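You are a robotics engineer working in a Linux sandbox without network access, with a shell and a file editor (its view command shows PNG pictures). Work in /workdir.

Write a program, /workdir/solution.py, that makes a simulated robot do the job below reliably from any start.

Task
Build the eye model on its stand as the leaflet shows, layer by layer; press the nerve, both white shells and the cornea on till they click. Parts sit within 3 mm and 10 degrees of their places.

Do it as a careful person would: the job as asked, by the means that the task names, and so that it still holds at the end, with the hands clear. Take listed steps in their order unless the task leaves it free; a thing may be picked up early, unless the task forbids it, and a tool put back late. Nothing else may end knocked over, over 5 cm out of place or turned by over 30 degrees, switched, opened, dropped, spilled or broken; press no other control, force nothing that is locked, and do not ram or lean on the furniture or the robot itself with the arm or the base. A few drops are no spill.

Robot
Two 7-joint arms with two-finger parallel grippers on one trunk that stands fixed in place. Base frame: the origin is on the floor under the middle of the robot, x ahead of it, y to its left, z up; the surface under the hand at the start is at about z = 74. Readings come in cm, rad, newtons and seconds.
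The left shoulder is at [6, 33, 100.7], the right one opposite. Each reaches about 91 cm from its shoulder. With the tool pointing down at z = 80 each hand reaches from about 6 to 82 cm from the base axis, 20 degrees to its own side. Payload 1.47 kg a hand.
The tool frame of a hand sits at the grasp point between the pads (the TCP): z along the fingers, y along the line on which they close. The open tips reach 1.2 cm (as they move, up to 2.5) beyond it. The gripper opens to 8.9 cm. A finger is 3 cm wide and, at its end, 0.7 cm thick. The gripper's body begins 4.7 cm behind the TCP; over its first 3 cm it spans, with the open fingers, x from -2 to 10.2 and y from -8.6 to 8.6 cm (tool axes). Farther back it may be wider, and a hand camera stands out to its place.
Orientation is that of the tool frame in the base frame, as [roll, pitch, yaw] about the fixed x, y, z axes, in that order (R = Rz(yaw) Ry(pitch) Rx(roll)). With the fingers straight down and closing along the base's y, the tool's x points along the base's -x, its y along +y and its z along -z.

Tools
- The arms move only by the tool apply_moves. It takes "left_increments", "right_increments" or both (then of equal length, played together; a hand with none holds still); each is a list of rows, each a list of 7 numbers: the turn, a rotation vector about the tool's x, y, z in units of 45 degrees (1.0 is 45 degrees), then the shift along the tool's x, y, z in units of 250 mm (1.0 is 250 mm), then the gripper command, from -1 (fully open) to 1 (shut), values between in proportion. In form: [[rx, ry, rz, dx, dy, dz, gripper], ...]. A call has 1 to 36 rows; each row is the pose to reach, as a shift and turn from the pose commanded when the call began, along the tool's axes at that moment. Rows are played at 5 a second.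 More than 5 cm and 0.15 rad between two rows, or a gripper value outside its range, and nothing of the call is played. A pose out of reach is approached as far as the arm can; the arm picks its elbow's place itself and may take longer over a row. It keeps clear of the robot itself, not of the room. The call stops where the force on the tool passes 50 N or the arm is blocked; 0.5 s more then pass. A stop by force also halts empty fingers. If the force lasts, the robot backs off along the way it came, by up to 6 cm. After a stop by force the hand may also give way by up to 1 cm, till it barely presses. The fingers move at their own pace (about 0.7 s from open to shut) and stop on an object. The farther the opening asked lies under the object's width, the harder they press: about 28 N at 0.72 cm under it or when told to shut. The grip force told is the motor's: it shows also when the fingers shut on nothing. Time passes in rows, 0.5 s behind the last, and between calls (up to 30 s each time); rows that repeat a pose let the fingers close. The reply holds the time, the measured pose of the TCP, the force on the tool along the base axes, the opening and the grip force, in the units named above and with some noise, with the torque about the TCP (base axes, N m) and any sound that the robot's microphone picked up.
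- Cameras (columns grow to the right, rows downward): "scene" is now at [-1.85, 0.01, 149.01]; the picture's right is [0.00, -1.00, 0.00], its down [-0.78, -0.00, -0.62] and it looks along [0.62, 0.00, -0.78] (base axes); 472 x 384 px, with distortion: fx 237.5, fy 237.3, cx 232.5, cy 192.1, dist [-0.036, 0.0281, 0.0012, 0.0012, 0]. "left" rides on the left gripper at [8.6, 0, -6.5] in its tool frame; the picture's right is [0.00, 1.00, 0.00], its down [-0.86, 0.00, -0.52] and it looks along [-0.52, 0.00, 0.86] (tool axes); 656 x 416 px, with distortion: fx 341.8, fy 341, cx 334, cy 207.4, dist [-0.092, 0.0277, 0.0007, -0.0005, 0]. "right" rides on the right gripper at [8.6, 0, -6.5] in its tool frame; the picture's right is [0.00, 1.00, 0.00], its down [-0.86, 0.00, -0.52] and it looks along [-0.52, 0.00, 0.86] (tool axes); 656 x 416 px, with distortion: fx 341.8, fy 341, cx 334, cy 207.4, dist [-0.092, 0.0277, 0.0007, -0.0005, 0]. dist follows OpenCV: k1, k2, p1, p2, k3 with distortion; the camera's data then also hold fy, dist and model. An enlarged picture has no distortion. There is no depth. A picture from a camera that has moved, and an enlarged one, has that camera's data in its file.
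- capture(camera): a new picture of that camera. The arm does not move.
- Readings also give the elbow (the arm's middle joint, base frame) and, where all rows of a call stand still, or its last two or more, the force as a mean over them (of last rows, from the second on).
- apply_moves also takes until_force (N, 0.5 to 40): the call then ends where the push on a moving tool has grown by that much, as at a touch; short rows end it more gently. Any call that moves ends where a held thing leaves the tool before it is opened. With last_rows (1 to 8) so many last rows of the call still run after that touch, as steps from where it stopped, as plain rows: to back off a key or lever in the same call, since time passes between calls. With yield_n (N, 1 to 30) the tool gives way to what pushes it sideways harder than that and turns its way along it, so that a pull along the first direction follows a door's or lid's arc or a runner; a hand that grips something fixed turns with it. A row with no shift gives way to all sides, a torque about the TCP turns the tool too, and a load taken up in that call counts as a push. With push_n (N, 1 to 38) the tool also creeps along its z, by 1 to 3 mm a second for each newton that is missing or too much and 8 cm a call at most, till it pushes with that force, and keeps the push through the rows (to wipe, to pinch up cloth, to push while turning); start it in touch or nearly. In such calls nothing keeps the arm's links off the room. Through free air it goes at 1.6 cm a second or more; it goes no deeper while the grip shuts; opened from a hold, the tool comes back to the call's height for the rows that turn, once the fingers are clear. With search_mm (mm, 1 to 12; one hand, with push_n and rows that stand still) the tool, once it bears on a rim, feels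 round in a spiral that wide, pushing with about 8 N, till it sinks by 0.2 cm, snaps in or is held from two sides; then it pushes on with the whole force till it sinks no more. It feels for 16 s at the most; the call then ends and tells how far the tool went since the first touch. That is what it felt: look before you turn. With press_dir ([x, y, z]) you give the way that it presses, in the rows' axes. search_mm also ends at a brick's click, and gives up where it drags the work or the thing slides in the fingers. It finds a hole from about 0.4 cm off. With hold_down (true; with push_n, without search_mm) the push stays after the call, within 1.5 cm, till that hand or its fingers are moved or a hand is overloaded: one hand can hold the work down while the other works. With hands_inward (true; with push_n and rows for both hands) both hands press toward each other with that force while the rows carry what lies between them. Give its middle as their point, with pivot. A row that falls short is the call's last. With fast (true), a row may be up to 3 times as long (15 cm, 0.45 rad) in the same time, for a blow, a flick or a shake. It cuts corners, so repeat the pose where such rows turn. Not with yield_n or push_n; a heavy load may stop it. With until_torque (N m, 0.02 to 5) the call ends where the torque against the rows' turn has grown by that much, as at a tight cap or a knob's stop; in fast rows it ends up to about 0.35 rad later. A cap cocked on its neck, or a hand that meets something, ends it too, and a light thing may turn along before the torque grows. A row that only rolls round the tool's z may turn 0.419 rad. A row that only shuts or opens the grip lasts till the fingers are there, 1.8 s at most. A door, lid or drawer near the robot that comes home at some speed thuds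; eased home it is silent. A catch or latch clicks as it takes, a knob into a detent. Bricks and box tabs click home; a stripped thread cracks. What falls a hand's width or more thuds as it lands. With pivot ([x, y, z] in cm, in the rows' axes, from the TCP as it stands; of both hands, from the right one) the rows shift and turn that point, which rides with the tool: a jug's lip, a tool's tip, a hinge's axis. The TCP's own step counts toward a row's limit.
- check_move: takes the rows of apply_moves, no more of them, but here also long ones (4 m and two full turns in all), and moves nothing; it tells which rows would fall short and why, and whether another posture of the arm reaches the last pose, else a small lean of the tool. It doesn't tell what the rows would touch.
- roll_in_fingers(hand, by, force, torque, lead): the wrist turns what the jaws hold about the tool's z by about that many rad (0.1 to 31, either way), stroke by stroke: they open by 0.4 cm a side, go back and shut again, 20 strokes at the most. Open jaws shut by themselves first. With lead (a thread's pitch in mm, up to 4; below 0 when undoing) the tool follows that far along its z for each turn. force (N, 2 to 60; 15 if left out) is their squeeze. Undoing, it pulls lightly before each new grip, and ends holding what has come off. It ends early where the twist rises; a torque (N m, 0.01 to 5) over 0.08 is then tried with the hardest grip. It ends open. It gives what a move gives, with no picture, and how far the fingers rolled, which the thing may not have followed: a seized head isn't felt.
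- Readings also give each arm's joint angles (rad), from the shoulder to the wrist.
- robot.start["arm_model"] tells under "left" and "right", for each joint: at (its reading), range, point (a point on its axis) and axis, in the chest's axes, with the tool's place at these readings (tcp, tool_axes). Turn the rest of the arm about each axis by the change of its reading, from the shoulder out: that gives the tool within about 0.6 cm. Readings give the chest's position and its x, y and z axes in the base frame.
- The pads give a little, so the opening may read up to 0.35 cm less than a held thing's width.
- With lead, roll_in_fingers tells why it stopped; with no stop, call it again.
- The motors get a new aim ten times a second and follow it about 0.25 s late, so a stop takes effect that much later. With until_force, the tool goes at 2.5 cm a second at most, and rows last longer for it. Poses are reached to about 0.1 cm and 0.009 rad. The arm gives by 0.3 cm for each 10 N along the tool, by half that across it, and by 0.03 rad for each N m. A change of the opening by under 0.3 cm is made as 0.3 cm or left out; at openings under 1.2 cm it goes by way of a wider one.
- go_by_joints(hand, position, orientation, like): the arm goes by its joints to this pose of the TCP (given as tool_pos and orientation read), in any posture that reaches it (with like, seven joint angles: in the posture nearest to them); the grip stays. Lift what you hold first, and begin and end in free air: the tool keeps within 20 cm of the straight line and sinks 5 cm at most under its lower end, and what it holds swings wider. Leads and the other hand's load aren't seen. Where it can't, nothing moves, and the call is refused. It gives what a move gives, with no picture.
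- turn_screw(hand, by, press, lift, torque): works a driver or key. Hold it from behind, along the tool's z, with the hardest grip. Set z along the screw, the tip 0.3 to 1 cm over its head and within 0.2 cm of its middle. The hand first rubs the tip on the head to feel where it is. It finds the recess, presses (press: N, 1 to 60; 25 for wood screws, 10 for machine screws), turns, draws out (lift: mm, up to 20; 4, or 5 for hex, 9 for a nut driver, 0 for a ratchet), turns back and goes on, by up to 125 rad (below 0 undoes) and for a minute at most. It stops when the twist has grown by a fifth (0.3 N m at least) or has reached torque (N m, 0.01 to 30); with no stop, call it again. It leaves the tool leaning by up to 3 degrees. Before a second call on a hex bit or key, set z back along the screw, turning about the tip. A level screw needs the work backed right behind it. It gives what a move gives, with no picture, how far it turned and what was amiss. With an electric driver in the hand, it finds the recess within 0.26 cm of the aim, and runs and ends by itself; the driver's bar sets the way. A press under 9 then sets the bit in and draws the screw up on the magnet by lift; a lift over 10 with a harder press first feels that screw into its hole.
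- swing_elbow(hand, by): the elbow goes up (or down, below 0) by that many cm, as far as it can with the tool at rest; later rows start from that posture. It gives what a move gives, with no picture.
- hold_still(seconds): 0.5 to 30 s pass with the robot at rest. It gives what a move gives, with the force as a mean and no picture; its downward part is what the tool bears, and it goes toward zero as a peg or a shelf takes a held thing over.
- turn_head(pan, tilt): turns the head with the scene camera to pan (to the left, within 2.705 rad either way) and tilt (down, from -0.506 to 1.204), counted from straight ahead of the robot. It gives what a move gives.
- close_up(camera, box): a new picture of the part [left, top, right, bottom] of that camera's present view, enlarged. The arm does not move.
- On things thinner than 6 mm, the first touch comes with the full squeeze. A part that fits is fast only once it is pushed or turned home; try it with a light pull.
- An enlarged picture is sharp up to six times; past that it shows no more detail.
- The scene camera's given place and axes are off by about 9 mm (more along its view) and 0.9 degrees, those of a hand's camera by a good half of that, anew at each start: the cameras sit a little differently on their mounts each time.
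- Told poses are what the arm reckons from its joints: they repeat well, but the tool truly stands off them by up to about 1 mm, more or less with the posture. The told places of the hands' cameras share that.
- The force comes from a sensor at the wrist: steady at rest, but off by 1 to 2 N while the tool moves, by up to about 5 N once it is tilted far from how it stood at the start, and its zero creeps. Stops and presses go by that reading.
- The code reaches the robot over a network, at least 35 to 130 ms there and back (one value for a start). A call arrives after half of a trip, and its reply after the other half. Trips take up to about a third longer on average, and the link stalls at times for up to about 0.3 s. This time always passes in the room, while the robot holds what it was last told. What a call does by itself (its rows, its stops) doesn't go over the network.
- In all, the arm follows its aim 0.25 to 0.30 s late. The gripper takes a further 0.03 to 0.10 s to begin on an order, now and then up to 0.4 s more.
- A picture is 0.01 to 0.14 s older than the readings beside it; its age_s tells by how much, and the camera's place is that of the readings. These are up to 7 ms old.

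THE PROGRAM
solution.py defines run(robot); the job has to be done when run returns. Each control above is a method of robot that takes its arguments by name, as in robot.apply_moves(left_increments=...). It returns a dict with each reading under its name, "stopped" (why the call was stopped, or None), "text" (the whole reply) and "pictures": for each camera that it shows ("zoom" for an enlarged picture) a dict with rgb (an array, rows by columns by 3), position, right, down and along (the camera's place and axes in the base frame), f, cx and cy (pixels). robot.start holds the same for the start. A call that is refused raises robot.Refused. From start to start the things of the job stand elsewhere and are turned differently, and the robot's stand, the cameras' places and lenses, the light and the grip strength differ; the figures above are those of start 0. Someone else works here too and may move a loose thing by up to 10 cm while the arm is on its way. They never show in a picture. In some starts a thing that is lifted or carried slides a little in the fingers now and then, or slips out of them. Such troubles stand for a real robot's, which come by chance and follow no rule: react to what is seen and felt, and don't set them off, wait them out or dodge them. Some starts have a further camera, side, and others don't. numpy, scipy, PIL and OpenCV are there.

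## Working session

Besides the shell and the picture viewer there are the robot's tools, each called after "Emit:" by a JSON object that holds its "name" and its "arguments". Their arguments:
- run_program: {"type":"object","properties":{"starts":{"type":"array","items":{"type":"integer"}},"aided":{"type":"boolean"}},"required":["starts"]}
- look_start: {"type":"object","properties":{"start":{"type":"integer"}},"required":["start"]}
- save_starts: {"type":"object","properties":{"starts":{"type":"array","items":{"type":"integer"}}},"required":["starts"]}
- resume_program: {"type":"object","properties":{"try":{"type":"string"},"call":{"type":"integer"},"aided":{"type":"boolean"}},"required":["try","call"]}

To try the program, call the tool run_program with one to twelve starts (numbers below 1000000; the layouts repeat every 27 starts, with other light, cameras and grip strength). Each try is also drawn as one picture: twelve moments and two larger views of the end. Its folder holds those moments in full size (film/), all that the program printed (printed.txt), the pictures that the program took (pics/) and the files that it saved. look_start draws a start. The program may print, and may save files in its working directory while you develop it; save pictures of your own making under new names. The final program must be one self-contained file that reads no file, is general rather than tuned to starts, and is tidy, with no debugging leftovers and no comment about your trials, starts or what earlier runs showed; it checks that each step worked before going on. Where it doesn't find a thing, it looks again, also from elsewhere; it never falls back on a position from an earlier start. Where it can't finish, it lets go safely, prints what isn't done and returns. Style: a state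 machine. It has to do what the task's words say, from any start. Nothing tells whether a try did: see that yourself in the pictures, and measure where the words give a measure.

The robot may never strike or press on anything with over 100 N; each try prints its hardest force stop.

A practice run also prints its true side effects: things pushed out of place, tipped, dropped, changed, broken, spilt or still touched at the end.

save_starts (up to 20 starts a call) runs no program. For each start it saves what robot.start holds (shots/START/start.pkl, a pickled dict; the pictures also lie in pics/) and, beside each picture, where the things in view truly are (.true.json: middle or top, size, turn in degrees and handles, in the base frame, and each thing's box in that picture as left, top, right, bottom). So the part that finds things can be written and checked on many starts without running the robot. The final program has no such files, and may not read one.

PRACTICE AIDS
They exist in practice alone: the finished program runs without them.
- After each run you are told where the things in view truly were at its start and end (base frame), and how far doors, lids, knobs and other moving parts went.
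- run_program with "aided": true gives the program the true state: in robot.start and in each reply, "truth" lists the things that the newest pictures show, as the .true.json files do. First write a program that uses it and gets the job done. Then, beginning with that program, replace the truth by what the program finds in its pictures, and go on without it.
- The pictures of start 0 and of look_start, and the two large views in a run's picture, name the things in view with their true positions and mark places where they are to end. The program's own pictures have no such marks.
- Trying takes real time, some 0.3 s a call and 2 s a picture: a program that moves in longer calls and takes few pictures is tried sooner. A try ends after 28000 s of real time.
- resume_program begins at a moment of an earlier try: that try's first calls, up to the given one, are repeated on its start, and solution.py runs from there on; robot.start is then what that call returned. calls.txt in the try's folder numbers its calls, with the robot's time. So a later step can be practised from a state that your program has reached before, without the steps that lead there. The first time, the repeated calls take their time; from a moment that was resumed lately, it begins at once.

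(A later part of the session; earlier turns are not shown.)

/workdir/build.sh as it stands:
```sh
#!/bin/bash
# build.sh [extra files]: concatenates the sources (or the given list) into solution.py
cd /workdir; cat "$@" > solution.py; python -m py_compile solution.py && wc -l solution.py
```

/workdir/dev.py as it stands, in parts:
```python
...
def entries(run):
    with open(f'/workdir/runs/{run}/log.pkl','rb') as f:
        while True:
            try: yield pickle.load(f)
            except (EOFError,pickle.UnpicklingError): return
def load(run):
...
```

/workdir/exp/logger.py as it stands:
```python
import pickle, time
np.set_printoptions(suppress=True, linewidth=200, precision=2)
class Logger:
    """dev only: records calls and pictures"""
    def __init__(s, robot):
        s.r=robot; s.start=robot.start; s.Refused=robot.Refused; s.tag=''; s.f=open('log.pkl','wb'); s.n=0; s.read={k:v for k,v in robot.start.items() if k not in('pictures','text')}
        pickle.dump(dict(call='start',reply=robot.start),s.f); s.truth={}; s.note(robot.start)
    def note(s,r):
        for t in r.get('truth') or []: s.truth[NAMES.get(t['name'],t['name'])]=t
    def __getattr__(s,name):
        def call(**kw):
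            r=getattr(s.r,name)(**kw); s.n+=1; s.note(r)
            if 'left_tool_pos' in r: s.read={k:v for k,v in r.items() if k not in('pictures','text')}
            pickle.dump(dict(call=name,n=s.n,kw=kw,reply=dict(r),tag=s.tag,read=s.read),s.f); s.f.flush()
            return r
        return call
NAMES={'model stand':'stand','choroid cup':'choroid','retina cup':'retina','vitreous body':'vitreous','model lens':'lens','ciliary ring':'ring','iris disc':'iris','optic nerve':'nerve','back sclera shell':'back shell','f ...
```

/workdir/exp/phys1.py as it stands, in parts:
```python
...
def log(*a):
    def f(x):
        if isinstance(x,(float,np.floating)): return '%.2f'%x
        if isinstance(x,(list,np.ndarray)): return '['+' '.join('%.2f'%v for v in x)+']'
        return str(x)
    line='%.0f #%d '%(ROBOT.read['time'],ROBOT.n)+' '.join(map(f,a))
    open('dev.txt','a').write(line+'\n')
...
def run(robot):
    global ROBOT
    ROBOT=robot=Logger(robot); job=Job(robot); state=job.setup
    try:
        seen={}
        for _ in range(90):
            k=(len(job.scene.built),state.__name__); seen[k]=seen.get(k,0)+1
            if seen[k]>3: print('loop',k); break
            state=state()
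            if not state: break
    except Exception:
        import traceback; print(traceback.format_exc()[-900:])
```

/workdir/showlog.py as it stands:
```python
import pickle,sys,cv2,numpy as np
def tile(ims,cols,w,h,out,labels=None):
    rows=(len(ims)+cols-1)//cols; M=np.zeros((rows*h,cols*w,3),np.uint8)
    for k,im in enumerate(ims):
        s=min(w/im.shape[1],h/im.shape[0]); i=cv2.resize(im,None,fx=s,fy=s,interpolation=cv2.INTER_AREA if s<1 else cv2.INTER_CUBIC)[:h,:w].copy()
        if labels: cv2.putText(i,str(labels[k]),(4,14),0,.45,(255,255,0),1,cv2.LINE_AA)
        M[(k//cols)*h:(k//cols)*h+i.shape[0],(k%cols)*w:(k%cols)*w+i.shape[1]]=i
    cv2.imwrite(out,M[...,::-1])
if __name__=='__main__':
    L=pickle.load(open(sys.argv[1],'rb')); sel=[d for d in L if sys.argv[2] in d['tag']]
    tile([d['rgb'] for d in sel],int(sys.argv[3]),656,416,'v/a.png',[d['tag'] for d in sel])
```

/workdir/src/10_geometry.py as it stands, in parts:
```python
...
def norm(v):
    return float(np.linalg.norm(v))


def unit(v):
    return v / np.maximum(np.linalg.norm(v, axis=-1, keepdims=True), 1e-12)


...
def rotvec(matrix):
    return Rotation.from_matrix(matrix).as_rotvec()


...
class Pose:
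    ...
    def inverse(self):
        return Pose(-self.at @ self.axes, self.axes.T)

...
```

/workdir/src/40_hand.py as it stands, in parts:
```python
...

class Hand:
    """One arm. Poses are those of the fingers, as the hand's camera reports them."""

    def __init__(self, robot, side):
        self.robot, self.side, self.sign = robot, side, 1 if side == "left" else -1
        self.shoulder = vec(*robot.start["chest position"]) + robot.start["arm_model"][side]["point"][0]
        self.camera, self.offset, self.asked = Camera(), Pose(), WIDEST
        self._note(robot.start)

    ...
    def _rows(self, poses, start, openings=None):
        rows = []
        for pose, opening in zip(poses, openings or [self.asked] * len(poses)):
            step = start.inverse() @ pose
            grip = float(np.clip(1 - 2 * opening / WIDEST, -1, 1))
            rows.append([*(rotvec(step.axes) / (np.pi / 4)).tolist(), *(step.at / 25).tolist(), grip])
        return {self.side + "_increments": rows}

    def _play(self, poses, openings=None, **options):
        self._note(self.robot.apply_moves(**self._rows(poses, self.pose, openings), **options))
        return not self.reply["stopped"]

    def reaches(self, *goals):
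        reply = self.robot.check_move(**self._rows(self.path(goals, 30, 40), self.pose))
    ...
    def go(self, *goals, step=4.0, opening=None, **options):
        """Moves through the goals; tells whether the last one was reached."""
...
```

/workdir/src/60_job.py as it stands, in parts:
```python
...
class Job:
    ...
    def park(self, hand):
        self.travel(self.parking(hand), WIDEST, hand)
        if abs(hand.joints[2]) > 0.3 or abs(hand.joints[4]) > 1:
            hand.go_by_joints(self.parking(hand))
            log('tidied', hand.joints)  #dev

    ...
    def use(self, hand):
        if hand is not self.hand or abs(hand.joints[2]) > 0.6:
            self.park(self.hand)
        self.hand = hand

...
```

Emit:
{"name": "run_program", "arguments": {"starts": [27,28], "aided": true}}

```text
start 27: the program ran to its end; ended at 50 s after 51 calls; force stops 0; side effects: none; picture: runs/008_start27/film.png
truly, at the start (base frame, cm): model stand middle [50.6, -2.8, 75.2], turned -33.0 degrees; choroid cup middle [64.6, 14.9, 76.4], turned 61.0 degrees; retina cup middle [67.7, -14.4, 75.6], turned 78.0 degrees; vitreous body middle [50.7, -22.5, 76.2], turned -14.0 degrees; model lens middle [50.5, -17.2, 76.0], turned -90.0 degrees; ciliary ring middle [49.4, 21.5, 75.2], turned -62.0 degrees; iris disc middle [57.2, 13.9, 75.8], turned -98.0 degrees; optic nerve middle [59.1, 24.8, 75.6], turned -126.0 degrees; back sclera shell middle [66.4, 24.8, 76.5], turned -161.0 degrees; front sclera shell middle [66.0, -29.2, 75.8], turned 106.0 degrees; cornea middle [51.3, -29.7, 75.5], turned 165.0 degrees; left model board middle [58.8, 18.2, 74.9], turned -98.0 degrees; right model board middle [56.7, -21.7, 74.8], turned -90.0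 degrees; orange t-shirt middle [55.2, 43.7, 76.8], its own corners (two of the hem, then the upper outer ends) [[48.9, 45.5, 74.2], [51.7, 36.8, 74.2], [54.8, 34.1, 74.1], [50.8, 51.9, 74.1]], the middle of its top edge [65.1, 41.6, 74.2], 20% lying open
truly, at the end (base frame, cm): model stand middle [50.6, -2.8, 75.2], turned -33.0 degrees; choroid cup middle [64.6, 14.9, 76.4], turned 61.0 degrees; retina cup middle [67.7, -14.4, 75.6], turned 78.0 degrees; vitreous body middle [50.7, -22.5, 76.2], turned -14.0 degrees; model lens middle [50.5, -17.2, 76.0], turned -90.0 degrees; ciliary ring middle [48.2, 21.5, 74.9], turned -42.0 degrees; iris disc middle [57.2, 13.9, 75.8], turned -98.0 degrees; optic nerve middle [51.0, 23.1, 75.6], turned -165.0 degrees; back sclera shell middle [66.4, 24.8, 76.5], turned -161.0 degrees; front sclera shell middle [66.0, -29.2, 75.8], turned 106.0 degrees; cornea middle [51.3, -29.7, 75.5], turned 165.0 degrees; orange t-shirt middle [55.2, 43.7, 76.8], its own corners (two of the hem, then the upper outer ends) [[48.9, 45.5, 74.2], [51.7, 36.8, 74.2], [54.8, 34.1, 74.1], [50.8, 51.9, 74.1]], the middle of its top edge [65.1, 41.6, 74.2], 20% lying open; right model board middle [56.7, -21.7, 74.8], turned -90.0 degrees; left model board middle [58.8, 18.2, 74.9], turned -98.0 degrees; eye model leaflet middle [82.0, -6.3, 87.3], turned -93.0 degrees

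start 28: the program ran to its end; ended at 69 s after 69 calls; force stops 0; side effects: eye nerve is still touched; picture: runs/008_start28/film.png
truly, at the start (base frame, cm): model stand middle [64.7, -2.7, 75.2], turned -2.0 degrees; choroid cup middle [69.6, 8.6, 76.2], turned -36.0 degrees; retina cup middle [69.2, -17.7, 76.2], turned -95.0 degrees; vitreous body middle [63.2, -17.1, 76.2], turned -95.0 degrees; model lens middle [57.5, -16.6, 76.0], turned -95.0 degrees; ciliary ring middle [54.0, 10.2, 75.3], turned -163.0 degrees; iris disc middle [62.0, 11.5, 75.8], turned -85.0 degrees; optic nerve middle [44.5, 19.5, 74.8], turned 20.0 degrees; back sclera shell middle [64.9, 22.1, 76.5], turned -70.0 degrees; front sclera shell middle [63.6, -26.8, 76.1], turned -175.0 degrees; cornea middle [54.9, -29.3, 75.5], turned 145.0 degrees; right model board middle [63.3, -21.7, 74.8], turned -95.0 degrees; orange t-shirt middle [60.2, 43.7, 76.8], its own corners (two of the hem, then the upper outer ends) [[53.9, 45.5, 74.2], [56.7, 36.8, 74.2], [59.8, 34.1, 74.1], [55.8, 51.9, 74.1]], the middle of its top edge [70.1, 41.6, 74.2], 20% lying open
truly, at the end (base frame, cm): model stand middle [64.7, -2.7, 75.2], turned -2.0 degrees; choroid cup middle [69.6, 8.6, 76.2], turned -36.0 degrees; retina cup middle [69.2, -17.7, 76.2], turned -95.0 degrees; vitreous body middle [63.2, -17.1, 76.2], turned -95.0 degrees; model lens middle [57.5, -16.6, 76.0], turned -95.0 degrees; ciliary ring middle [54.0, 10.2, 75.3], turned -163.0 degrees; iris disc middle [62.0, 11.5, 75.8], turned -85.0 degrees; optic nerve middle [48.2, 2.1, 87.0], turned -47.0 degrees; back sclera shell middle [64.9, 22.1, 76.5], turned -70.0 degrees; front sclera shell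 middle [63.6, -26.8, 76.1], turned -175.0 degrees; cornea middle [54.9, -29.3, 75.5], turned 145.0 degrees; left model board middle [62.6, 16.1, 74.9], turned -85.0 degrees; right model board middle [63.3, -21.7, 74.8], turned -95.0 degrees; eye model leaflet middle [85.6, -0.5, 87.3], turned -92.0 degrees; orange t-shirt middle [60.2, 43.7, 76.8], its own corners (two of the hem, then the upper outer ends) [[53.9, 45.5, 74.2], [56.7, 36.8, 74.2], [59.8, 34.1, 74.1], [55.8, 51.9, 74.1]], the middle of its top edge [70.1, 41.6, 74.2], 20% lying open
```

```bash
cd /workdir; cut -c1-200 runs/008_start27/dev.txt | head -70
```

```text
12 #14 stand [50.49 -2.88 75.15] err [-0.11 -0.08 -0.05] tilt 0 [8.50 0.34 -6.33]
23 #27 stand [50.70 -2.60 75.22] err [0.10 0.20 0.02] tilt 0 [8.54 0.33 -6.98]
28 #31 tidied [0.18 -0.20 -0.32 2.36 0.43 1.07 -2.71]
33 #37 inspect nerve [59.05 24.72 75.52] [-0.82 0.58 -0.00] 0.84 err [-0.05 -0.08 -0.08] tilt 90
36 #40 grasp 3.99 [-1.40 0.00 1.95] [-1.00 0.00 -0.00] [0.00 -0.00 -1.00] 154.27 3.00 [0.86 0.62 -0.80 1.86 0.56 0.90 -0.82]
41 #44 shut True 1.52 16.70 [0.00 -0.30 -0.30]
43 #46 held [-1.57 0.01 2.04] [-1.00 0.00 0.00] 0.77 1.52
50 #51 tidied [0.17 -0.20 -0.30 2.36 0.43 1.07 -2.71]
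```

```bash
cd /workdir && cut -c1-200 runs/008_start28/dev.txt | head -70; cat runs/008_start28/printed.txt; python - <<'E'
from dev import *
for run,k in (('008_start27',46),('008_start28',55)):
  for e in entries(run):
    if e.get('n',0)>k: print(e['n'],e['call'],e['reply']['text'][:200] if e['call']=='check_move' else (e['reply'].get('stopped'),e['read']['left_tool_pos'],e['read']['left_opening'],e['read']['right_tool_pos'],e['read']['time']))
views,cams,T=load('008_start28'); tile([v.rgb for v in views[-6:]],3,440,300,'v/a.png',[v.n for v in views[-6:]])
E
```

```text
17 #14 stand [64.52 -2.66 75.14] err [-0.18 0.04 -0.06] tilt 0 [9.03 0.02 -6.48]
31 #27 stand [64.75 -2.54 75.17] err [0.05 0.16 -0.03] tilt 0 [8.00 0.19 -5.73]
37 #31 tidied [0.21 -0.20 -0.34 2.36 0.42 1.06 -2.70]
42 #37 inspect nerve [44.42 19.55 74.77] [0.33 -0.94 0.00] 0.86 err [-0.08 0.05 -0.03] tilt 90
45 #40 grasp 1.64 [1.41 0.00 1.95] [1.00 -0.00 -0.00] [0.00 -0.00 -1.00] 126.82 3.00 [0.60 0.06 -0.29 2.50 0.03 0.58 -0.95]
50 #44 shut True 1.52 16.30 [-0.20 0.00 -0.10]
52 #46 held [1.31 0.02 2.04] [1.00 0.01 0.02] 0.81 1.52
56 #49 held [1.26 0.01 2.08] [1.00 0.00 0.02] 0.84 1.52
56 #49 offer [0.22 0.61 -0.12 2.20 1.72 1.61 -2.79]
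64 #55 inspect nerve [48.25 2.25 86.92] [0.01 0.01 1.00] 0.72 err [0.05 0.15 -0.08] tilt 1
64 #67 no grasp
47 check_move every row is in reach
48 apply_moves ('stopped in row 8 (left hand): the held thing left the tool; the commanded pose is now the measured one', [56.97, 18.65, 84.49], 0.84, [45.0, -30.01, 93.99], 44.7)
49 check_move every row is in reach
50 apply_moves (None, [44.95, 30.08, 93.97], 8.88, [44.98, -30.02, 93.99], 48.8)
51 go_by_joints (None, [45.06, 29.96, 94.01], 8.88, [44.98, -30.03, 93.99], 50.2)
56 check_move right hand would fall short: row 5, 6, 7, 8 (row 5: joint 7 at its end (1 is at the shoulder); short by 0.2 cm and 1.955 rad; another posture of the arm reaches the last pose)
57 check_move right hand would fall short: row 6, 7, 8, 9 (row 6: joint 7 at its end (1 is at the shoulder); short by 0.2 cm and 1.606 rad; another posture of the arm reaches the last pose)
58 check_move right hand would fall short: row 6, 7, 8, 9 (row 6: joint 7 at its end (1 is at the shoulder); short by 0.1 cm and 1.414 rad; another posture of the arm reaches the last pose)
59 check_move right hand would fall short: row 5, 6, 7, 8 (row 5: joint 7 at its end (1 is at the shoulder); short by 0.2 cm and 1.868 rad; another posture of the arm reaches the last pose)
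60 check_move right hand would fall short: row 6, 7, 8, 9 (row 6: joint 7 at its end (1 is at the shoulder); short by 0.1 cm and 1.466 rad; another posture of the arm reaches the last pose)
61 check_move right hand would fall short: row 6, 7, 8, 9 (row 6: joint 7 at its end (1 is at the shoulder); short by 0.1 cm and 1.414 rad; another posture of the arm reaches the last pose)
62 check_move right hand would fall short: row 6, 7, 8, 9 (row 6: joint 7 at its end (1 is at the shoulder); short by 0.3 cm and 1.396 rad; another posture of the arm reaches the last pose)
63 check_move right hand would fall short: row 6, 7, 8, 9 (row 6: joint 7 at its end (1 is at the shoulder); short by 0.2 cm and 1.623 rad; another posture of the arm reaches the last pose)
64 check_move right hand would fall short: row 6, 7, 8, 9 (row 6: joint 7 at its end (1 is at the shoulder); short by 0.1 cm and 1.431 rad; another posture of the arm reaches the last pose)
65 check_move right hand would fall short: row 5, 6, 7, 8 (row 5: joint 7 at its end (1 is at the shoulder); short by 0.2 cm and 1.868 rad; another posture of the arm reaches the last pose)
66 check_move right hand would fall short: row 6, 7, 8, 9 (row 6: joint 7 at its end (1 is at the shoulder); short by 0.1 cm and 1.606 rad; another posture of the arm reaches the last pose)
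67 check_move right hand would fall short: row 5, 6, 7, 8 (row 5: joint 7 at its end (1 is at the shoulder); short by 0.2 cm and 1.955 rad; another posture of the arm reaches the last pose)
68 check_move every row is in reach
69 apply_moves (None, [48.16, 4.06, 85.56], 1.52, [45.07, -30.15, 94.18], 69.3)
```

View /workdir/v/a.png

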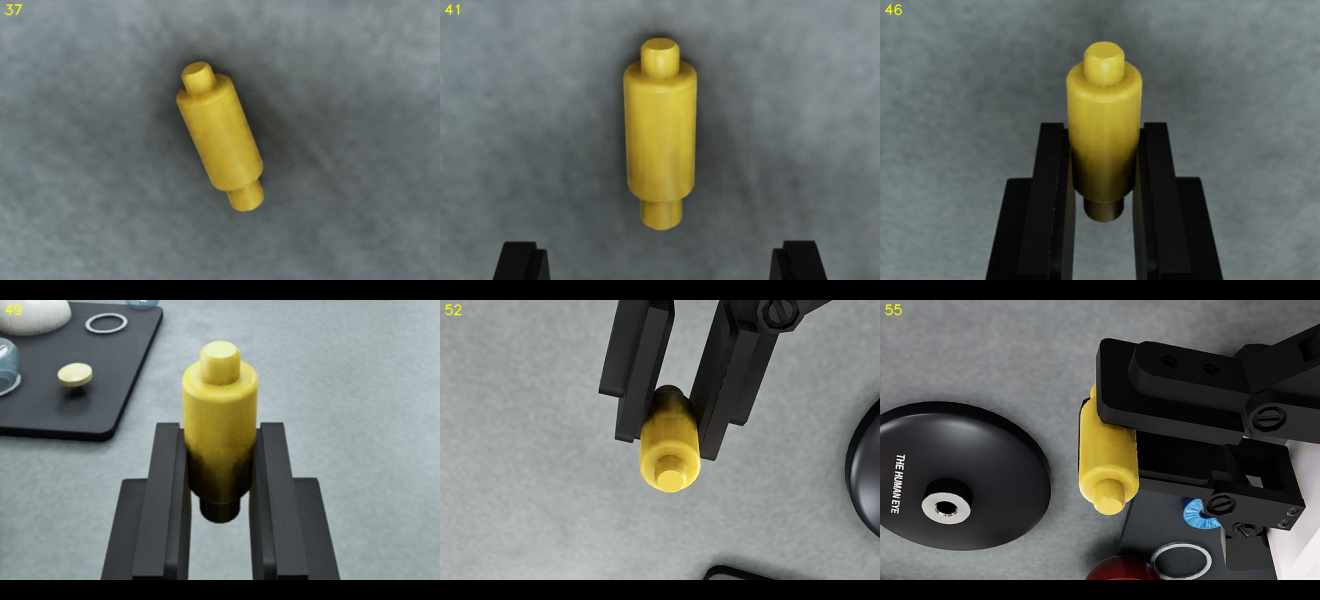

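```bash
cd /workdir && python - <<'E'
from dev import *
for e in entries('008_start28'):
    if e.get('n',0) in (15,16,18,21,23,28,29,30,31,51,54): print(e['n'],e['call'],e['read']['right_joint angles'],e['read']['right_tool_pos'],e['read']['right_orientation'])
    if e.get('n',0) in (56,): print(np.array(e['kw']['right_increments']))
print(e['reply'].keys())
st=next(entries('008_start28'))['reply']; print(st['arm_model']['right']['range'],st['arm_model']['right']['axis'],st['arm_model']['right']['at'])
E
```

```text
15 apply_moves [0.272, -0.478, -0.152, 2.307, -0.072, 1.304, -2.552] [39.99, -30.02, 103.02] [3.138, 0.002, 2.707]
16 apply_moves [0.279, 0.232, -0.237, 1.648, 0.108, 1.527, -2.941] [53.59, -28.16, 99.46] [-3.138, -0.264, 2.962]
18 apply_moves [0.403, 0.55, -0.098, 1.241, 0.171, 1.588, -2.672] [58.44, -11.33, 97.6] [-3.14, -0.262, 2.969]
21 check_move [0.403, 0.55, -0.098, 1.241, 0.171, 1.588, -2.672] [58.44, -11.33, 97.6] [-3.14, -0.262, 2.969]
23 close_up [0.611, 0.658, -0.145, 1.37, 0.101, 1.124, -2.426] [61.65, -1.97, 88.11] [3.142, -0.003, 2.878]
28 apply_moves [0.396, -0.227, -0.511, 2.368, 0.374, 1.049, -2.656] [44.92, -29.93, 94.11] [2.826, -0.302, 2.401]
29 check_move [0.396, -0.227, -0.511, 2.368, 0.374, 1.049, -2.656] [44.92, -29.93, 94.11] [2.826, -0.302, 2.401]
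30 apply_moves [0.394, -0.218, -0.517, 2.365, 0.377, 1.047, -2.663] [45.09, -30.09, 93.95] [2.826, -0.302, 2.4]
31 go_by_joints [0.211, -0.202, -0.339, 2.363, 0.421, 1.061, -2.697] [45.06, -29.96, 94.0] [2.824, -0.302, 2.4]
51 apply_moves [0.559, 0.272, 0.176, 1.693, -0.049, 1.18, -1.087] [47.6, 3.05, 97.02] [3.141, -0.002, 1.834]
54 apply_moves [0.476, 0.028, 0.279, 2.073, -0.134, 0.857, -2.567] [44.71, 1.06, 96.44] [3.136, 0.209, -2.881]
[[ 0.01  0.04  0.81 -0.02  0.    0.02 -1.  ]
 [ 0.05  0.07  1.62 -0.04  0.    0.04 -1.  ]
 [ 0.12  0.07  2.43 -0.05  0.    0.06 -1.  ]
 [ 0.2   0.05  3.23 -0.07  0.    0.07 -1.  ]
 [-0.31  0.02 -3.94 -0.09  0.    0.09 -1.  ]
 [-0.29  0.12 -3.13 -0.11  0.01  0.11 -1.  ]
 [-0.24  0.21 -2.32 -0.13  0.01  0.13 -1.  ]
 [-0.24  0.21 -2.32 -0.09  0.    0.29 -1.  ]]
dict_keys(['stopped', 'text', 'time', 'left_tool_pos', 'left_orientation', 'left_ft_force', 'left_torque', 'left_opening', 'left_finger_force', 'left_joint angles', 'left_elbow', 'right_tool_pos', 'right_orientation', 'right_ft_force', 'right_torque', 'right_opening', 'right_finger_force', 'right_joint angles', 'right_elbow', "right joints allow a turn about the tool's z of", 'chest position', 'chest axes', 'truth', 'pictures'])
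[[-3.05433, 3.05433], [-2.02458, 2.05949], [-3.05433, 3.05433], [-0.05236, 3.15905], [-3.05433, 3.05433], [-1.65806, 3.10669], [-3.05433, 3.05433]] [[0.0, 0.0, 1.0], [-0.96, 0.2801, 0.0], [-0.1896, -0.65, 0.7359], [-0.5707, 0.6828, 0.4561], [0.7532, 0.6565, -0.0404], [-0.6571, 0.7538, -0.0022], [0.002, -0.0011, -1.0]] [1.28701, -0.74386, -0.73897, 2.21343, -0.4763, 1.52961, -2.42409]
```

```bash
cd /workdir && python - <<'E'
s=open('/workdir/src/40_hand.py').read()
s=s.replace('''        rows = []
        for pose, opening in zip(poses, openings or [self.asked] * len(poses)):
            step = start.inverse() @ pose
''','''        rows, turned = [], np.zeros(3)
        for pose, opening in zip(poses, openings or [self.asked] * len(poses)):
            step = start.inverse() @ pose
            short = rotvec(step.axes)
            turned = min((short, short - 2 * np.pi * unit(short)), key=lambda way: norm(way - turned))
''')
s=s.replace("*(rotvec(step.axes) / (np.pi / 4)).tolist()","*(turned / (np.pi / 4)).tolist()")
s=s.replace('''        return not self.reply["stopped"]

    def reaches''','''        if "left the tool" in (self.reply["stopped"] or ""):
            raise Slipped
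        return not self.reply["stopped"]

    def reaches''')
s=s.replace('''class Hand:''','''class Slipped(Exception):
    """What a hand held has left its fingers."""


class Hand:''')
open('/workdir/src/40_hand.py','w').write(s)
s=open('/workdir/exp/phys1.py').read()
s=s.replace("""            state=state()
""","""            try: state=state()
            except Slipped: log('SLIPPED'); job.held=None; job.hand.go(job.hand.pose,opening=8.88); state=job.refind
""")
open('/workdir/exp/phys1.py','w').write(s)
s=open('/workdir/src/60_job.py').read()
s=s.replace("abs(hand.joints[2]) > 0.3 or","abs(hand.joints[2]) > 0.45 or").replace("abs(hand.joints[2]) > 0.6:","abs(hand.joints[2]) > 0.8:")
open('/workdir/src/60_job.py','w').write(s)
E
./build.sh src/*.py exp/logger.py exp/phys1.py
```

```text
1391 solution.py
```

Emit:
{"name": "run_program", "arguments": {"starts": [28], "aided": true}}

```text
start 28: the program ran to its end; ended at 491 s after 460 calls; force stops 0; side effects: none; picture: runs/009_start28/film.png
truly, at the start (base frame, cm): model stand middle [64.7, -2.7, 75.2], turned -2.0 degrees; choroid cup middle [69.6, 8.6, 76.2], turned -36.0 degrees; retina cup middle [69.2, -17.7, 76.2], turned -95.0 degrees; vitreous body middle [63.2, -17.1, 76.2], turned -95.0 degrees; model lens middle [57.5, -16.6, 76.0], turned -95.0 degrees; ciliary ring middle [54.0, 10.2, 75.3], turned -163.0 degrees; iris disc middle [62.0, 11.5, 75.8], turned -85.0 degrees; optic nerve middle [44.5, 19.5, 74.8], turned 20.0 degrees; back sclera shell middle [64.9, 22.1, 76.5], turned -70.0 degrees; front sclera shell middle [63.6, -26.8, 76.1], turned -175.0 degrees; cornea middle [54.9, -29.3, 75.5], turned 145.0 degrees; right model board middle [63.3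, -21.7, 74.8], turned -95.0 degrees; orange t-shirt middle [60.2, 43.7, 76.8], its own corners (two of the hem, then the upper outer ends) [[53.9, 45.5, 74.2], [56.7, 36.8, 74.2], [59.8, 34.1, 74.1], [55.8, 51.9, 74.1]], the middle of its top edge [70.1, 41.6, 74.2], 20% lying open
truly, at the end (base frame, cm): model stand middle [64.7, -2.7, 75.2], turned -2.0 degrees; choroid cup middle [64.7, -2.6, 81.8], turned -55.0 degrees; retina cup middle [64.7, -2.6, 82.1], turned -85.0 degrees; vitreous body middle [64.7, -2.7, 82.4], turned -89.0 degrees; model lens middle [64.7, -2.6, 84.0], turned -84.0 degrees; ciliary ring middle [64.8, -2.6, 84.2], turned -167.0 degrees; iris disc middle [64.8, -2.6, 84.7], turned -104.0 degrees; optic nerve middle [64.7, -2.7, 77.7], turned 164.0 degrees; back sclera shell middle [64.7, -2.7, 81.1], turned -91.0 degrees; front sclera shell middle [64.7, -2.7, 84.1], turned -135.0 degrees; cornea middle [64.7, -2.7, 85.8], turned 170.0 degrees; orange t-shirt middle [60.2, 43.7, 76.8], its own corners (two of the hem, then the upper outer ends) [[53.9, 45.5, 74.2], [56.7, 36.8, 74.2], [59.8, 34.1, 74.1], [55.8, 51.9, 74.1]], the middle of its top edge [70.1, 41.6, 74.2], 20% lying open; right model board middle [63.3, -21.7, 74.8], turned -95.0 degrees; left model board middle [62.6, 16.1, 74.9], turned -85.0 degrees
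```

```bash
cd /workdir; cut -c1-190 runs/009_start28/dev.txt | tail -n +9 | head -120
```

```text
56 #49 offer [0.22 0.60 -0.12 2.20 1.71 1.61 -2.80]
64 #55 inspect nerve [48.09 2.29 86.96] [-0.00 0.01 1.00] 0.73 err [0.09 0.19 -0.14] tilt 1
72 #59 grasp 4.97 [0.00 0.00 2.94] [0.00 0.00 -1.00] [0.00 -0.01 -1.00] 280.22 3.00 [0.81 0.29 -0.12 1.75 0.03 1.11 1.73]
77 #63 shut True 1.56 17.80 [-0.70 -0.70 0.30]
84 #69 held [-0.10 0.00 3.00] [-0.01 -0.00 -1.00] 0.74 1.56
91 #72 place 0.14 0.00 [0.01 -0.00 -1.00] 47.71 [0.20 0.77 0.44 1.23 -0.34 1.20 -2.14]
92 #75 held [-0.23 -0.01 3.13] [-0.04 -0.00 -1.00] 0.85 1.56
92 #75 track stand [0.16 0.14 0.00] [0.17 0.14 -0.01] 0.94
94 #78 held [-0.22 -0.00 3.13] [-0.04 -0.00 -1.00] 0.84 1.56
94 #78 track stand [-0.04 0.01 0.00] [-0.00 -0.00 -0.06] 0.94
98 #80 lowered True [0.12 -0.04 0.12] [1.80 -0.40 0.80] {"right joints allow a turn about the tool's z of": [5.76, -1.047]}
100 #82 pushed [0.28 -0.02 -0.10] [-3.40 -4.00 15.20] {"right joints allow a turn about the tool's z of": [5.76, -1.047]}
109 #90 touch [-0.02 0.10 0.17] [0.00 0.00 0.50] {"right joints allow a turn about the tool's z of": [5.76, -1.047], 'stopped in row 7 (right hand)': "the force on the tool changed by as muc
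111 #91 press 15 [0.26 0.18 0.11] [-2.00 -1.40 15.40] {"right joints allow a turn about the tool's z of": [5.76, -1.047]}
112 #92 press 25 [0.36 0.26 0.05] [-6.00 -3.80 25.60] {"right joints allow a turn about the tool's z of": [5.76, -1.047]}
114 #93 press 35 [0.37 0.29 0.04] [-11.30 -6.90 35.80] {"right joints allow a turn about the tool's z of": [5.76, -1.047]}
119 #100 verify nerve [0.08 -0.04 0.01] 0.26 0.84 err [-0.03 0.22 -0.14] tilt 0
129 #109 inspect back shell [64.72 22.05 76.53] [0.00 -0.00 1.00] 0.90 err [-0.18 -0.05 0.03] tilt 0
132 #112 grasp 0.23 [0.00 -0.00 2.75] [0.00 0.00 -1.00] [-0.00 0.00 -1.00] 40.61 7.30 [0.32 0.58 -0.17 1.64 0.12 0.93 -2.51]
138 #116 shut True 5.76 17.10 [0.00 0.10 0.50]
139 #118 held [0.02 0.00 2.79] [-0.00 0.00 -1.00] 0.84 5.76
142 #120 place 0.15 0.00 [0.00 0.00 -1.00] 41.29 [0.56 0.88 -0.02 0.89 0.02 1.38 -2.44]
143 #123 held [0.02 0.00 2.80] [-0.00 0.00 -1.00] 0.81 5.76
143 #123 track nerve [-0.06 -0.16 0.00] [-0.08 -0.16 0.05] 0.66
144 #126 held [0.01 0.00 2.80] [-0.00 0.00 -1.00] 0.82 5.76
144 #126 track nerve [0.02 -0.01 0.00] [-0.02 -0.02 0.07] 0.77
148 #128 lowered False [0.08 0.02 0.64] [-0.20 0.10 0.00] {"left joints allow a turn about the tool's z of": [0.698, -5.76], 'stopped in row 9 (left hand)': "the force on the tool changed by
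150 #130 pushed [0.05 -0.10 0.03] [-6.40 3.40 14.00] {"left joints allow a turn about the tool's z of": [0.698, -5.76]}
159 #138 touch [-0.00 -0.04 0.20] [0.00 0.20 0.50] {"left joints allow a turn about the tool's z of": [0.698, -5.76], 'stopped in row 7 (left hand)': "the force on the tool changed by as muc
162 #139 press 15 [0.17 -0.14 0.09] [-2.60 0.90 13.60] {"left joints allow a turn about the tool's z of": [0.698, -5.76]}
164 #140 press 25 [0.21 -0.22 0.16] [-6.10 2.60 25.70] {"left joints allow a turn about the tool's z of": [0.698, -5.76]}
166 #141 press 35 [0.24 -0.25 -0.09] [-11.30 5.70 37.30] {"left joints allow a turn about the tool's z of": [0.698, -5.76], 'heard': 'snap'}
168 #142 SLIPPED
172 #146 refind [69.60 8.60 76.20]
179 #152 inspect choroid [69.41 8.54 76.23] [0.01 0.01 1.00] 0.87 err [-0.19 -0.06 0.03] tilt 0
182 #155 grasp 2.80 [0.00 0.00 3.02] [0.00 0.00 -1.00] [-0.01 -0.01 -1.00] 50.88 6.60 [0.39 0.90 -0.05 1.09 0.05 1.16 -2.28]
188 #159 shut True 5.24 17.40 [-0.10 -0.20 0.60]
189 #161 held [-0.05 0.01 3.03] [0.01 -0.00 -1.00] 0.86 5.24
191 #163 place 2.99 0.32 [-0.01 -0.00 -1.00] 41.10 [0.52 0.91 0.06 0.80 -0.04 1.45 -2.41]
192 #166 held [-0.07 0.01 3.05] [0.01 -0.00 -1.00] 0.85 5.24
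192 #166 track back shell [-0.02 0.01 0.00] [-0.09 -0.00 0.15] 0.87
193 #169 held [-0.08 0.02 3.05] [0.01 -0.00 -1.00] 0.83 5.24
193 #169 track back shell [0.02 -0.03 0.00] [-0.06 -0.04 0.12] 0.76
197 #171 lowered True [0.03 0.04 0.03] [-0.50 0.00 -0.30] {"left joints allow a turn about the tool's z of": [0.698, -5.76]}
204 #179 verify choroid [-0.05 -0.03 0.17] 0.19 0.83 err [-0.08 0.02 -0.12] tilt 0
212 #187 inspect retina [69.23 -17.56 76.07] [-0.00 -0.00 1.00] 0.92 err [0.03 0.14 -0.13] tilt 0
217 #190 grasp 3.32 [0.00 0.00 3.06] [-0.00 0.00 -1.00] [0.00 0.00 -1.00] 43.69 6.00 [0.03 0.78 0.30 1.34 -0.24 1.06 -2.25]
222 #194 shut True 4.56 17.90 [0.50 0.10 -0.30]
223 #196 held [0.05 -0.00 3.07] [0.00 0.00 -1.00] 0.90 4.56
225 #198 place 3.04 0.37 [-0.00 0.00 -1.00] 47.21 [0.25 0.75 0.38 1.11 -0.27 1.32 -2.18]
226 #201 held [0.03 -0.00 3.08] [0.00 0.00 -1.00] 0.90 4.56
226 #201 track back shell [0.07 0.13 0.00] [0.14 0.11 -0.16] 0.56
228 #204 held [0.05 0.00 3.07] [0.00 0.00 -1.00] 0.91 4.56
228 #204 track back shell [0.09 0.03 0.00] [0.06 0.05 0.06] 0.86
232 #206 lowered True [-0.03 0.02 -0.03] [0.40 -0.10 0.00] {"right joints allow a turn about the tool's z of": [5.76, -1.047]}
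238 #214 verify retina [0.02 -0.03 0.06] 0.27 0.89 err [0.08 0.19 -0.11] tilt 0
243 #220 inspect vitreous [63.28 -17.05 76.03] [-0.00 0.01 1.00] 0.77 err [0.08 0.05 -0.17] tilt 0
248 #223 grasp 7.16 [0.00 -0.00 2.62] [0.00 -0.00 -1.00] [0.00 -0.01 -1.00] 45.71 5.30 [0.01 0.59 0.32 1.67 -0.22 0.92 -2.21]
254 #227 shut True 3.80 17.70 [0.40 0.00 0.10]
255 #229 held [0.10 -0.02 2.61] [-0.02 0.00 -1.00] 0.61 3.80
257 #231 SLIPPED
261 #235 refind [63.60 -14.00 76.20]
267 #241 inspect vitreous [63.67 -13.92 76.08] [0.00 -0.00 1.00] 0.74 err [0.07 0.08 -0.12] tilt 0
272 #244 grasp 7.47 [0.00 0.00 2.62] [-0.00 -0.00 -1.00] [-0.00 0.00 -1.00] 63.20 5.30 [0.07 0.63 0.32 1.60 -0.23 0.95 -1.90]
278 #248 shut True 3.80 16.70 [0.60 -0.20 -0.20]
279 #250 held [-0.02 0.01 2.63] [-0.00 -0.00 -1.00] 0.69 3.80
281 #252 place 7.16 0.89 [-0.00 -0.00 -1.00] 47.44 [0.23 0.77 0.42 1.09 -0.30 1.34 -2.18]
282 #255 held [-0.11 -0.00 2.72] [0.01 0.00 -1.00] 0.60 3.80
282 #255 track back shell [-0.03 -0.02 0.00] [-0.03 -0.02 0.01] 0.79
284 #258 held [-0.04 -0.00 2.67] [-0.00 0.00 -1.00] 0.73 3.80
284 #258 track back shell [-0.01 0.01 0.00] [-0.04 0.02 0.05] 0.88
287 #260 lowered True [0.01 0.01 -0.02] [0.10 -0.10 -0.20] {"right joints allow a turn about the tool's z of": [5.585, -1.047]}
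294 #268 verify vitreous [0.09 -0.02 -0.03] 0.47 0.78 err [0.04 0.18 -0.10] tilt 0
299 #274 inspect lens [57.59 -16.47 75.97] [0.00 -0.01 1.00] 0.98 err [0.09 0.13 -0.03] tilt 0
302 #277 grasp 0.72 [0.00 0.00 2.28] [0.00 0.00 -1.00] [-0.00 0.01 -1.00] 47.59 3.50 [-0.04 0.45 0.37 1.92 -0.21 0.81 -2.17]
307 #281 shut True 2.08 18.00 [0.40 0.00 -0.30]
309 #283 held [-0.06 0.00 2.25] [0.01 -0.00 -1.00] 0.96 2.08
311 #285 place 1.16 0.13 [-0.01 0.00 -1.00] 47.32 [0.24 0.77 0.42 1.05 -0.28 1.38 -2.18]
312 #288 held [-0.07 0.00 2.26] [0.01 -0.00 -1.00] 0.94 2.08
312 #288 track back shell [0.00 0.02 0.00] [0.01 0.02 -0.03] 0.75
313 #291 held [-0.07 0.00 2.26] [0.01 -0.00 -1.00] 0.93 2.08
313 #291 track back shell [-0.01 -0.01 0.00] [-0.03 -0.00 0.03] 0.89
317 #293 lowered True [0.05 -0.01 0.01] [0.10 -0.20 -0.40] {"right joints allow a turn about the tool's z of": [5.585, -1.047]}
324 #301 verify lens [0.12 -0.04 -0.04] 0.34 0.95 err [-0.07 0.19 -0.11] tilt 0
331 #309 inspect ring [53.84 10.14 75.31] [-0.00 -0.01 1.00] 0.80 err [-0.16 -0.06 0.01] tilt 0
335 #312 grasp 0.62 [0.00 -0.00 2.19] [-0.00 -0.00 -1.00] [0.00 0.01 -1.00] 40.76 4.90 [0.51 0.40 -0.07 1.98 0.03 0.76 -2.45]
340 #316 shut True 3.48 18.00 [0.00 -0.30 0.30]
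342 #318 held [0.05 0.01 2.27] [-0.00 0.00 -1.00] 0.79 3.48
344 #320 place 0.70 0.00 [0.00 0.00 -1.00] 41.24 [0.56 0.91 -0.02 0.76 0.01 1.48 -2.42]
345 #323 held [0.01 0.01 2.30] [0.00 0.00 -1.00] 0.82 3.48
345 #323 track back shell [-0.12 -0.03 0.00] [0.05 -0.00 -0.40] 0.52
346 #326 held [0.01 0.01 2.30] [0.00 0.00 -1.00] 0.80 3.48
346 #326 track back shell [-0.02 -0.09 0.00] [-0.08 -0.10 0.10] 0.83
350 #328 lowered True [0.03 0.10 -0.01] [-0.40 0.10 0.30] {"left joints allow a turn about the tool's z of": [0.698, -5.76]}
357 #336 verify ring [0.04 0.01 -0.03] 3.84 0.47 err [-0.21 -0.03 -0.07] tilt 0
363 #342 inspect iris [61.87 11.49 75.80] [-0.02 -0.03 1.00] 0.85 err [-0.13 -0.01 0.00] tilt 0
367 #345 grasp 3.24 [0.00 0.00 2.33] [-0.00 0.00 -1.00] [0.02 0.03 -1.00] 51.92 4.20 [0.51 0.59 -0.16 1.66 0.07 0.89 -2.29]
372 #349 shut True 2.80 17.80 [-0.40 -0.60 0.50]
374 #351 held [0.10 0.01 2.29] [-0.03 0.02 -1.00] 0.93 2.80
376 #353 place 3.40 0.37 [0.03 0.02 -1.00] 42.03 [0.57 0.88 -0.02 0.80 -0.02 1.45 -2.41]
376 #356 held [0.14 0.01 2.25] [-0.04 0.02 -1.00] 0.93 2.80
376 #356 track back shell [0.01 0.01 0.00] [-0.06 -0.00 0.15] 0.86
378 #359 held [0.15 0.01 2.24] [-0.05 0.02 -1.00] 0.95 2.80
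378 #359 track back shell [0.01 -0.03 0.00] [-0.06 -0.04 0.12] 0.82
382 #361 lowered True [-0.00 0.03 -0.12] [-0.10 -0.50 0.30] {"left joints allow a turn about the tool's z of": [0.698, -5.76]}
389 #369 verify iris [-0.07 -0.03 0.16] 5.93 0.71 err [-0.19 -0.05 -0.17] tilt 0
393 #372 tidied [0.18 -0.20 -0.31 2.37 0.43 1.06 -2.71]
398 #378 inspect front shell [63.67 -26.71 76.03] [-0.00 0.00 1.00] 0.97 err [0.07 0.09 -0.07] tilt 0
402 #381 grasp 14.84 [0.00 0.00 0.94] [-0.00 -0.00 -1.00] [0.00 -0.00 -1.00] 66.34 7.30 [-0.02 0.55 0.15 1.76 -0.11 0.83 -1.92]
407 #385 shut True 5.80 17.40 [0.80 -0.10 0.30]
408 #387 held [-0.07 0.00 0.86] [0.01 0.00 -1.00] 0.90 5.80
411 #389 place 0.34 0.03 [-0.01 0.00 -1.00] 47.28 [0.27 0.75 0.36 1.11 -0.25 1.33 -2.20]
412 #392 held [-0.07 0.00 0.86] [0.01 -0.00 -1.00] 0.89 5.80
412 #392 track back shell [0.05 0.12 0.00] [0.10 0.10 -0.13] 0.48
413 #395 held [-0.07 0.00 0.86] [0.01 0.00 -1.00] 0.89 5.80
413 #395 track back shell [0.10 -0.00 0.00] [0.05 0.02 0.09] 0.85
418 #397 lowered True [0.01 0.01 0.23] [0.30 -0.20 3.70] {"right joints allow a turn about the tool's z of": [5.76, -1.047]}
420 #398 pushed [0.07 0.06 0.21] [-3.90 -3.40 14.40] {"right joints allow a turn about the tool's z of": [5.76, -1.047]}
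428 #405 touch [0.03 -0.01 0.25] [0.90 0.00 0.40] {"right joints allow a turn about the tool's z of": [5.585, -1.047], 'stopped in row 6 (right hand)': "the force on the tool changed by as m
430 #406 press 15 [0.14 0.08 0.22] [-3.90 -2.40 15.20] {"right joints allow a turn about the tool's z of": [5.76, -1.047]}
```

```bash
cd /workdir && sed -e 's/{"[a-z]* joints allow[^]]*\]//' runs/009_start28/dev.txt | cut -c1-150 | tail -n 20; python - <<'E'
from dev import *
for e in entries('009_start28'):
    r=e['reply']
    if r.get('heard') or 'left the tool' in (r.get('stopped') or ''): print(e['n'],e['call'],{k:v for k,v in e['kw'].items() if 'incr' not in k},r.get('heard'),r.get('stopped'))
    if e.get('n') in (82,141): print(r['text'])
views,cams,T=load('009_start28'); V=[v for v in views if v.tag.startswith('obs')]; print(len(V))
tile([v.rgb for v in V if v.tag!='obs released'],6,260,200,'v/a.png',[f'{v.n} {v.tag}' for v in V if v.tag!='obs released'])
E
```

```text
430 #406 press 15 [0.14 0.08 0.22] [-3.90 -2.40 15.20] }
432 #407 press 25 [0.20 0.14 0.20] [-6.30 -4.40 24.80] }
434 #408 press 35 [0.24 0.17 0.09] [-10.50 -5.90 33.90] , 'heard': 'snap'}
439 #415 verify front shell [0.01 0.02 0.08] 0.14 0.91 err [0.06 0.16 -0.11] tilt 0
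446 #421 inspect cornea [54.98 -29.22 75.44] [-0.00 -0.01 1.00] 0.91 err [0.08 0.08 -0.06] tilt 0
449 #424 grasp 0.45 [0.00 0.00 2.14] [-0.00 -0.00 -1.00] [0.00 0.01 -1.00] 49.24 4.30 [-0.13 0.29 0.21 2.15 -0.09 0.71 -2.22]
455 #428 shut True 2.88 18.00 [0.40 0.00 -0.20]
456 #430 held [-0.08 -0.00 2.17] [0.03 0.00 -1.00] 0.85 2.88
459 #432 place 0.48 0.03 [-0.03 0.01 -1.00] 46.83 [0.29 0.78 0.34 0.97 -0.21 1.44 -2.23]
460 #435 held [-0.15 0.00 2.25] [0.06 0.01 -1.00] 0.80 2.88
460 #435 track back shell [-0.00 0.03 0.00] [-0.02 0.04 0.04] 0.83
461 #438 held [-0.14 -0.01 2.24] [0.06 0.00 -1.00] 0.78 2.88
461 #438 track back shell [0.00 0.00 0.00] [-0.02 0.01 0.05] 0.82
465 #440 lowered True [0.06 -0.02 0.04] [0.90 -0.30 0.00] }
467 #441 pushed [0.21 -0.01 -0.18] [-3.10 -3.40 15.10] , 'heard': 'snap'}
477 #448 touch [0.05 0.04 -0.04] [0.50 0.20 0.40] , 'stopped in row 8 (right hand)': "the force on the tool changed by as much as was asked; the comma
479 #449 press 15 [0.13 0.10 -0.10] [-2.20 -2.00 15.30] }
481 #450 press 25 [0.25 0.17 -0.11] [-5.30 -3.50 25.00] }
483 #451 press 35 [0.37 0.24 -0.10] [-8.00 -5.20 34.60] }
488 #458 verify cornea [0.02 -0.05 0.01] 0.88 0.81 err [0.06 0.20 -0.12] tilt 0
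time: 99.9
left_tool_pos: [45.14, 30.01, 94.04]
left_orientation: [-2.819, -0.302, -2.407]
left_ft_force: [-0.2, 0.0, 0.1]
left_mean force: [-0.08, 0.26, -0.02]
left_torque: [0.01, -0.03, 0.01]
left_opening: 8.88
left_finger_force: 0.1
left_joint angles: [0.182, -0.195, -0.314, 2.358, 0.431, 1.066, -2.712]
left_elbow: [5.49, 34.69, 130.4]
right_tool_pos: [64.6, -2.48, 80.61]
right_orientation: [-3.14, 0.046, 2.794]
right_ft_force: [-3.4, -4.0, 15.2]
right_mean force: [-2.37, -3.34, 12.49]
right_torque: [-0.19, 0.16, -0.01]
right_opening: 1.56
right_finger_force: 18.3
right_joint angles: [0.215, 0.853, 0.407, 1.323, -0.4, 1.014, -2.094]
right_elbow: [30.21, -25.59, 116.3]
right joints allow a turn about the tool's z of: [5.76, -1.047]
chest position: [-0.05, -0.01, 100.7]
chest axes: [[1.0, 0.0, 0.0004], [0.0, 1.0, 0.0001], [-0.0004, -0.0001, 1.0]]
94 apply_moves {} snap None
141 apply_moves {'push_n': 35} snap None
time: 166.3
left_tool_pos: [65.0, -2.87, 84.91]
left_orientation: [3.138, 0.005, -2.965]
left_ft_force: [-11.3, 5.7, 37.3]
left_mean force: [-9.41, 5.3, 32.47]
left_torque: [0.63, 0.63, -0.01]
left_opening: 5.28
left_finger_force: 11.7
left_joint angles: [0.543, 0.934, 0.01, 0.986, -0.016, 1.222, -2.41]
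left_elbow: [28.8, 19.21, 113.89]
right_tool_pos: [44.73, -30.04, 94.06]
right_orientation: [2.824, -0.3, 2.401]
right_ft_force: [0.5, -0.1, 0.4]
right_mean force: [0.43, -0.13, 0.16]
right_torque: [-0.01, 0.08, 0.03]
right_opening: 8.88
right_finger_force: 0.0
right_joint angles: [-0.382, -0.201, 0.223, 2.36, 0.532, 1.115, -2.791]
right_elbow: [5.71, -31.6, 130.41]
left joints allow a turn about the tool's z of: [0.698, -5.76]
chest position: [-0.07, 0.01, 100.69]
chest axes: [[1.0, 0.0, 0.001], [0.0, 1.0, -0.0002], [-0.001, 0.0002, 1.0]]
heard: snap
142 apply_moves {} None stopped in row 4 (left hand): the held thing left the tool; the commanded pose is now the measured one
231 apply_moves {} None stopped in row 4 (right hand): the held thing left the tool; the commanded pose is now the measured one
408 apply_moves {'push_n': 35} snap None
441 apply_moves {'push_n': 15, 'press_dir': [-0.06190177087467147, -0.0010163502472370534, 0.9980817290155926]} snap None
6
```

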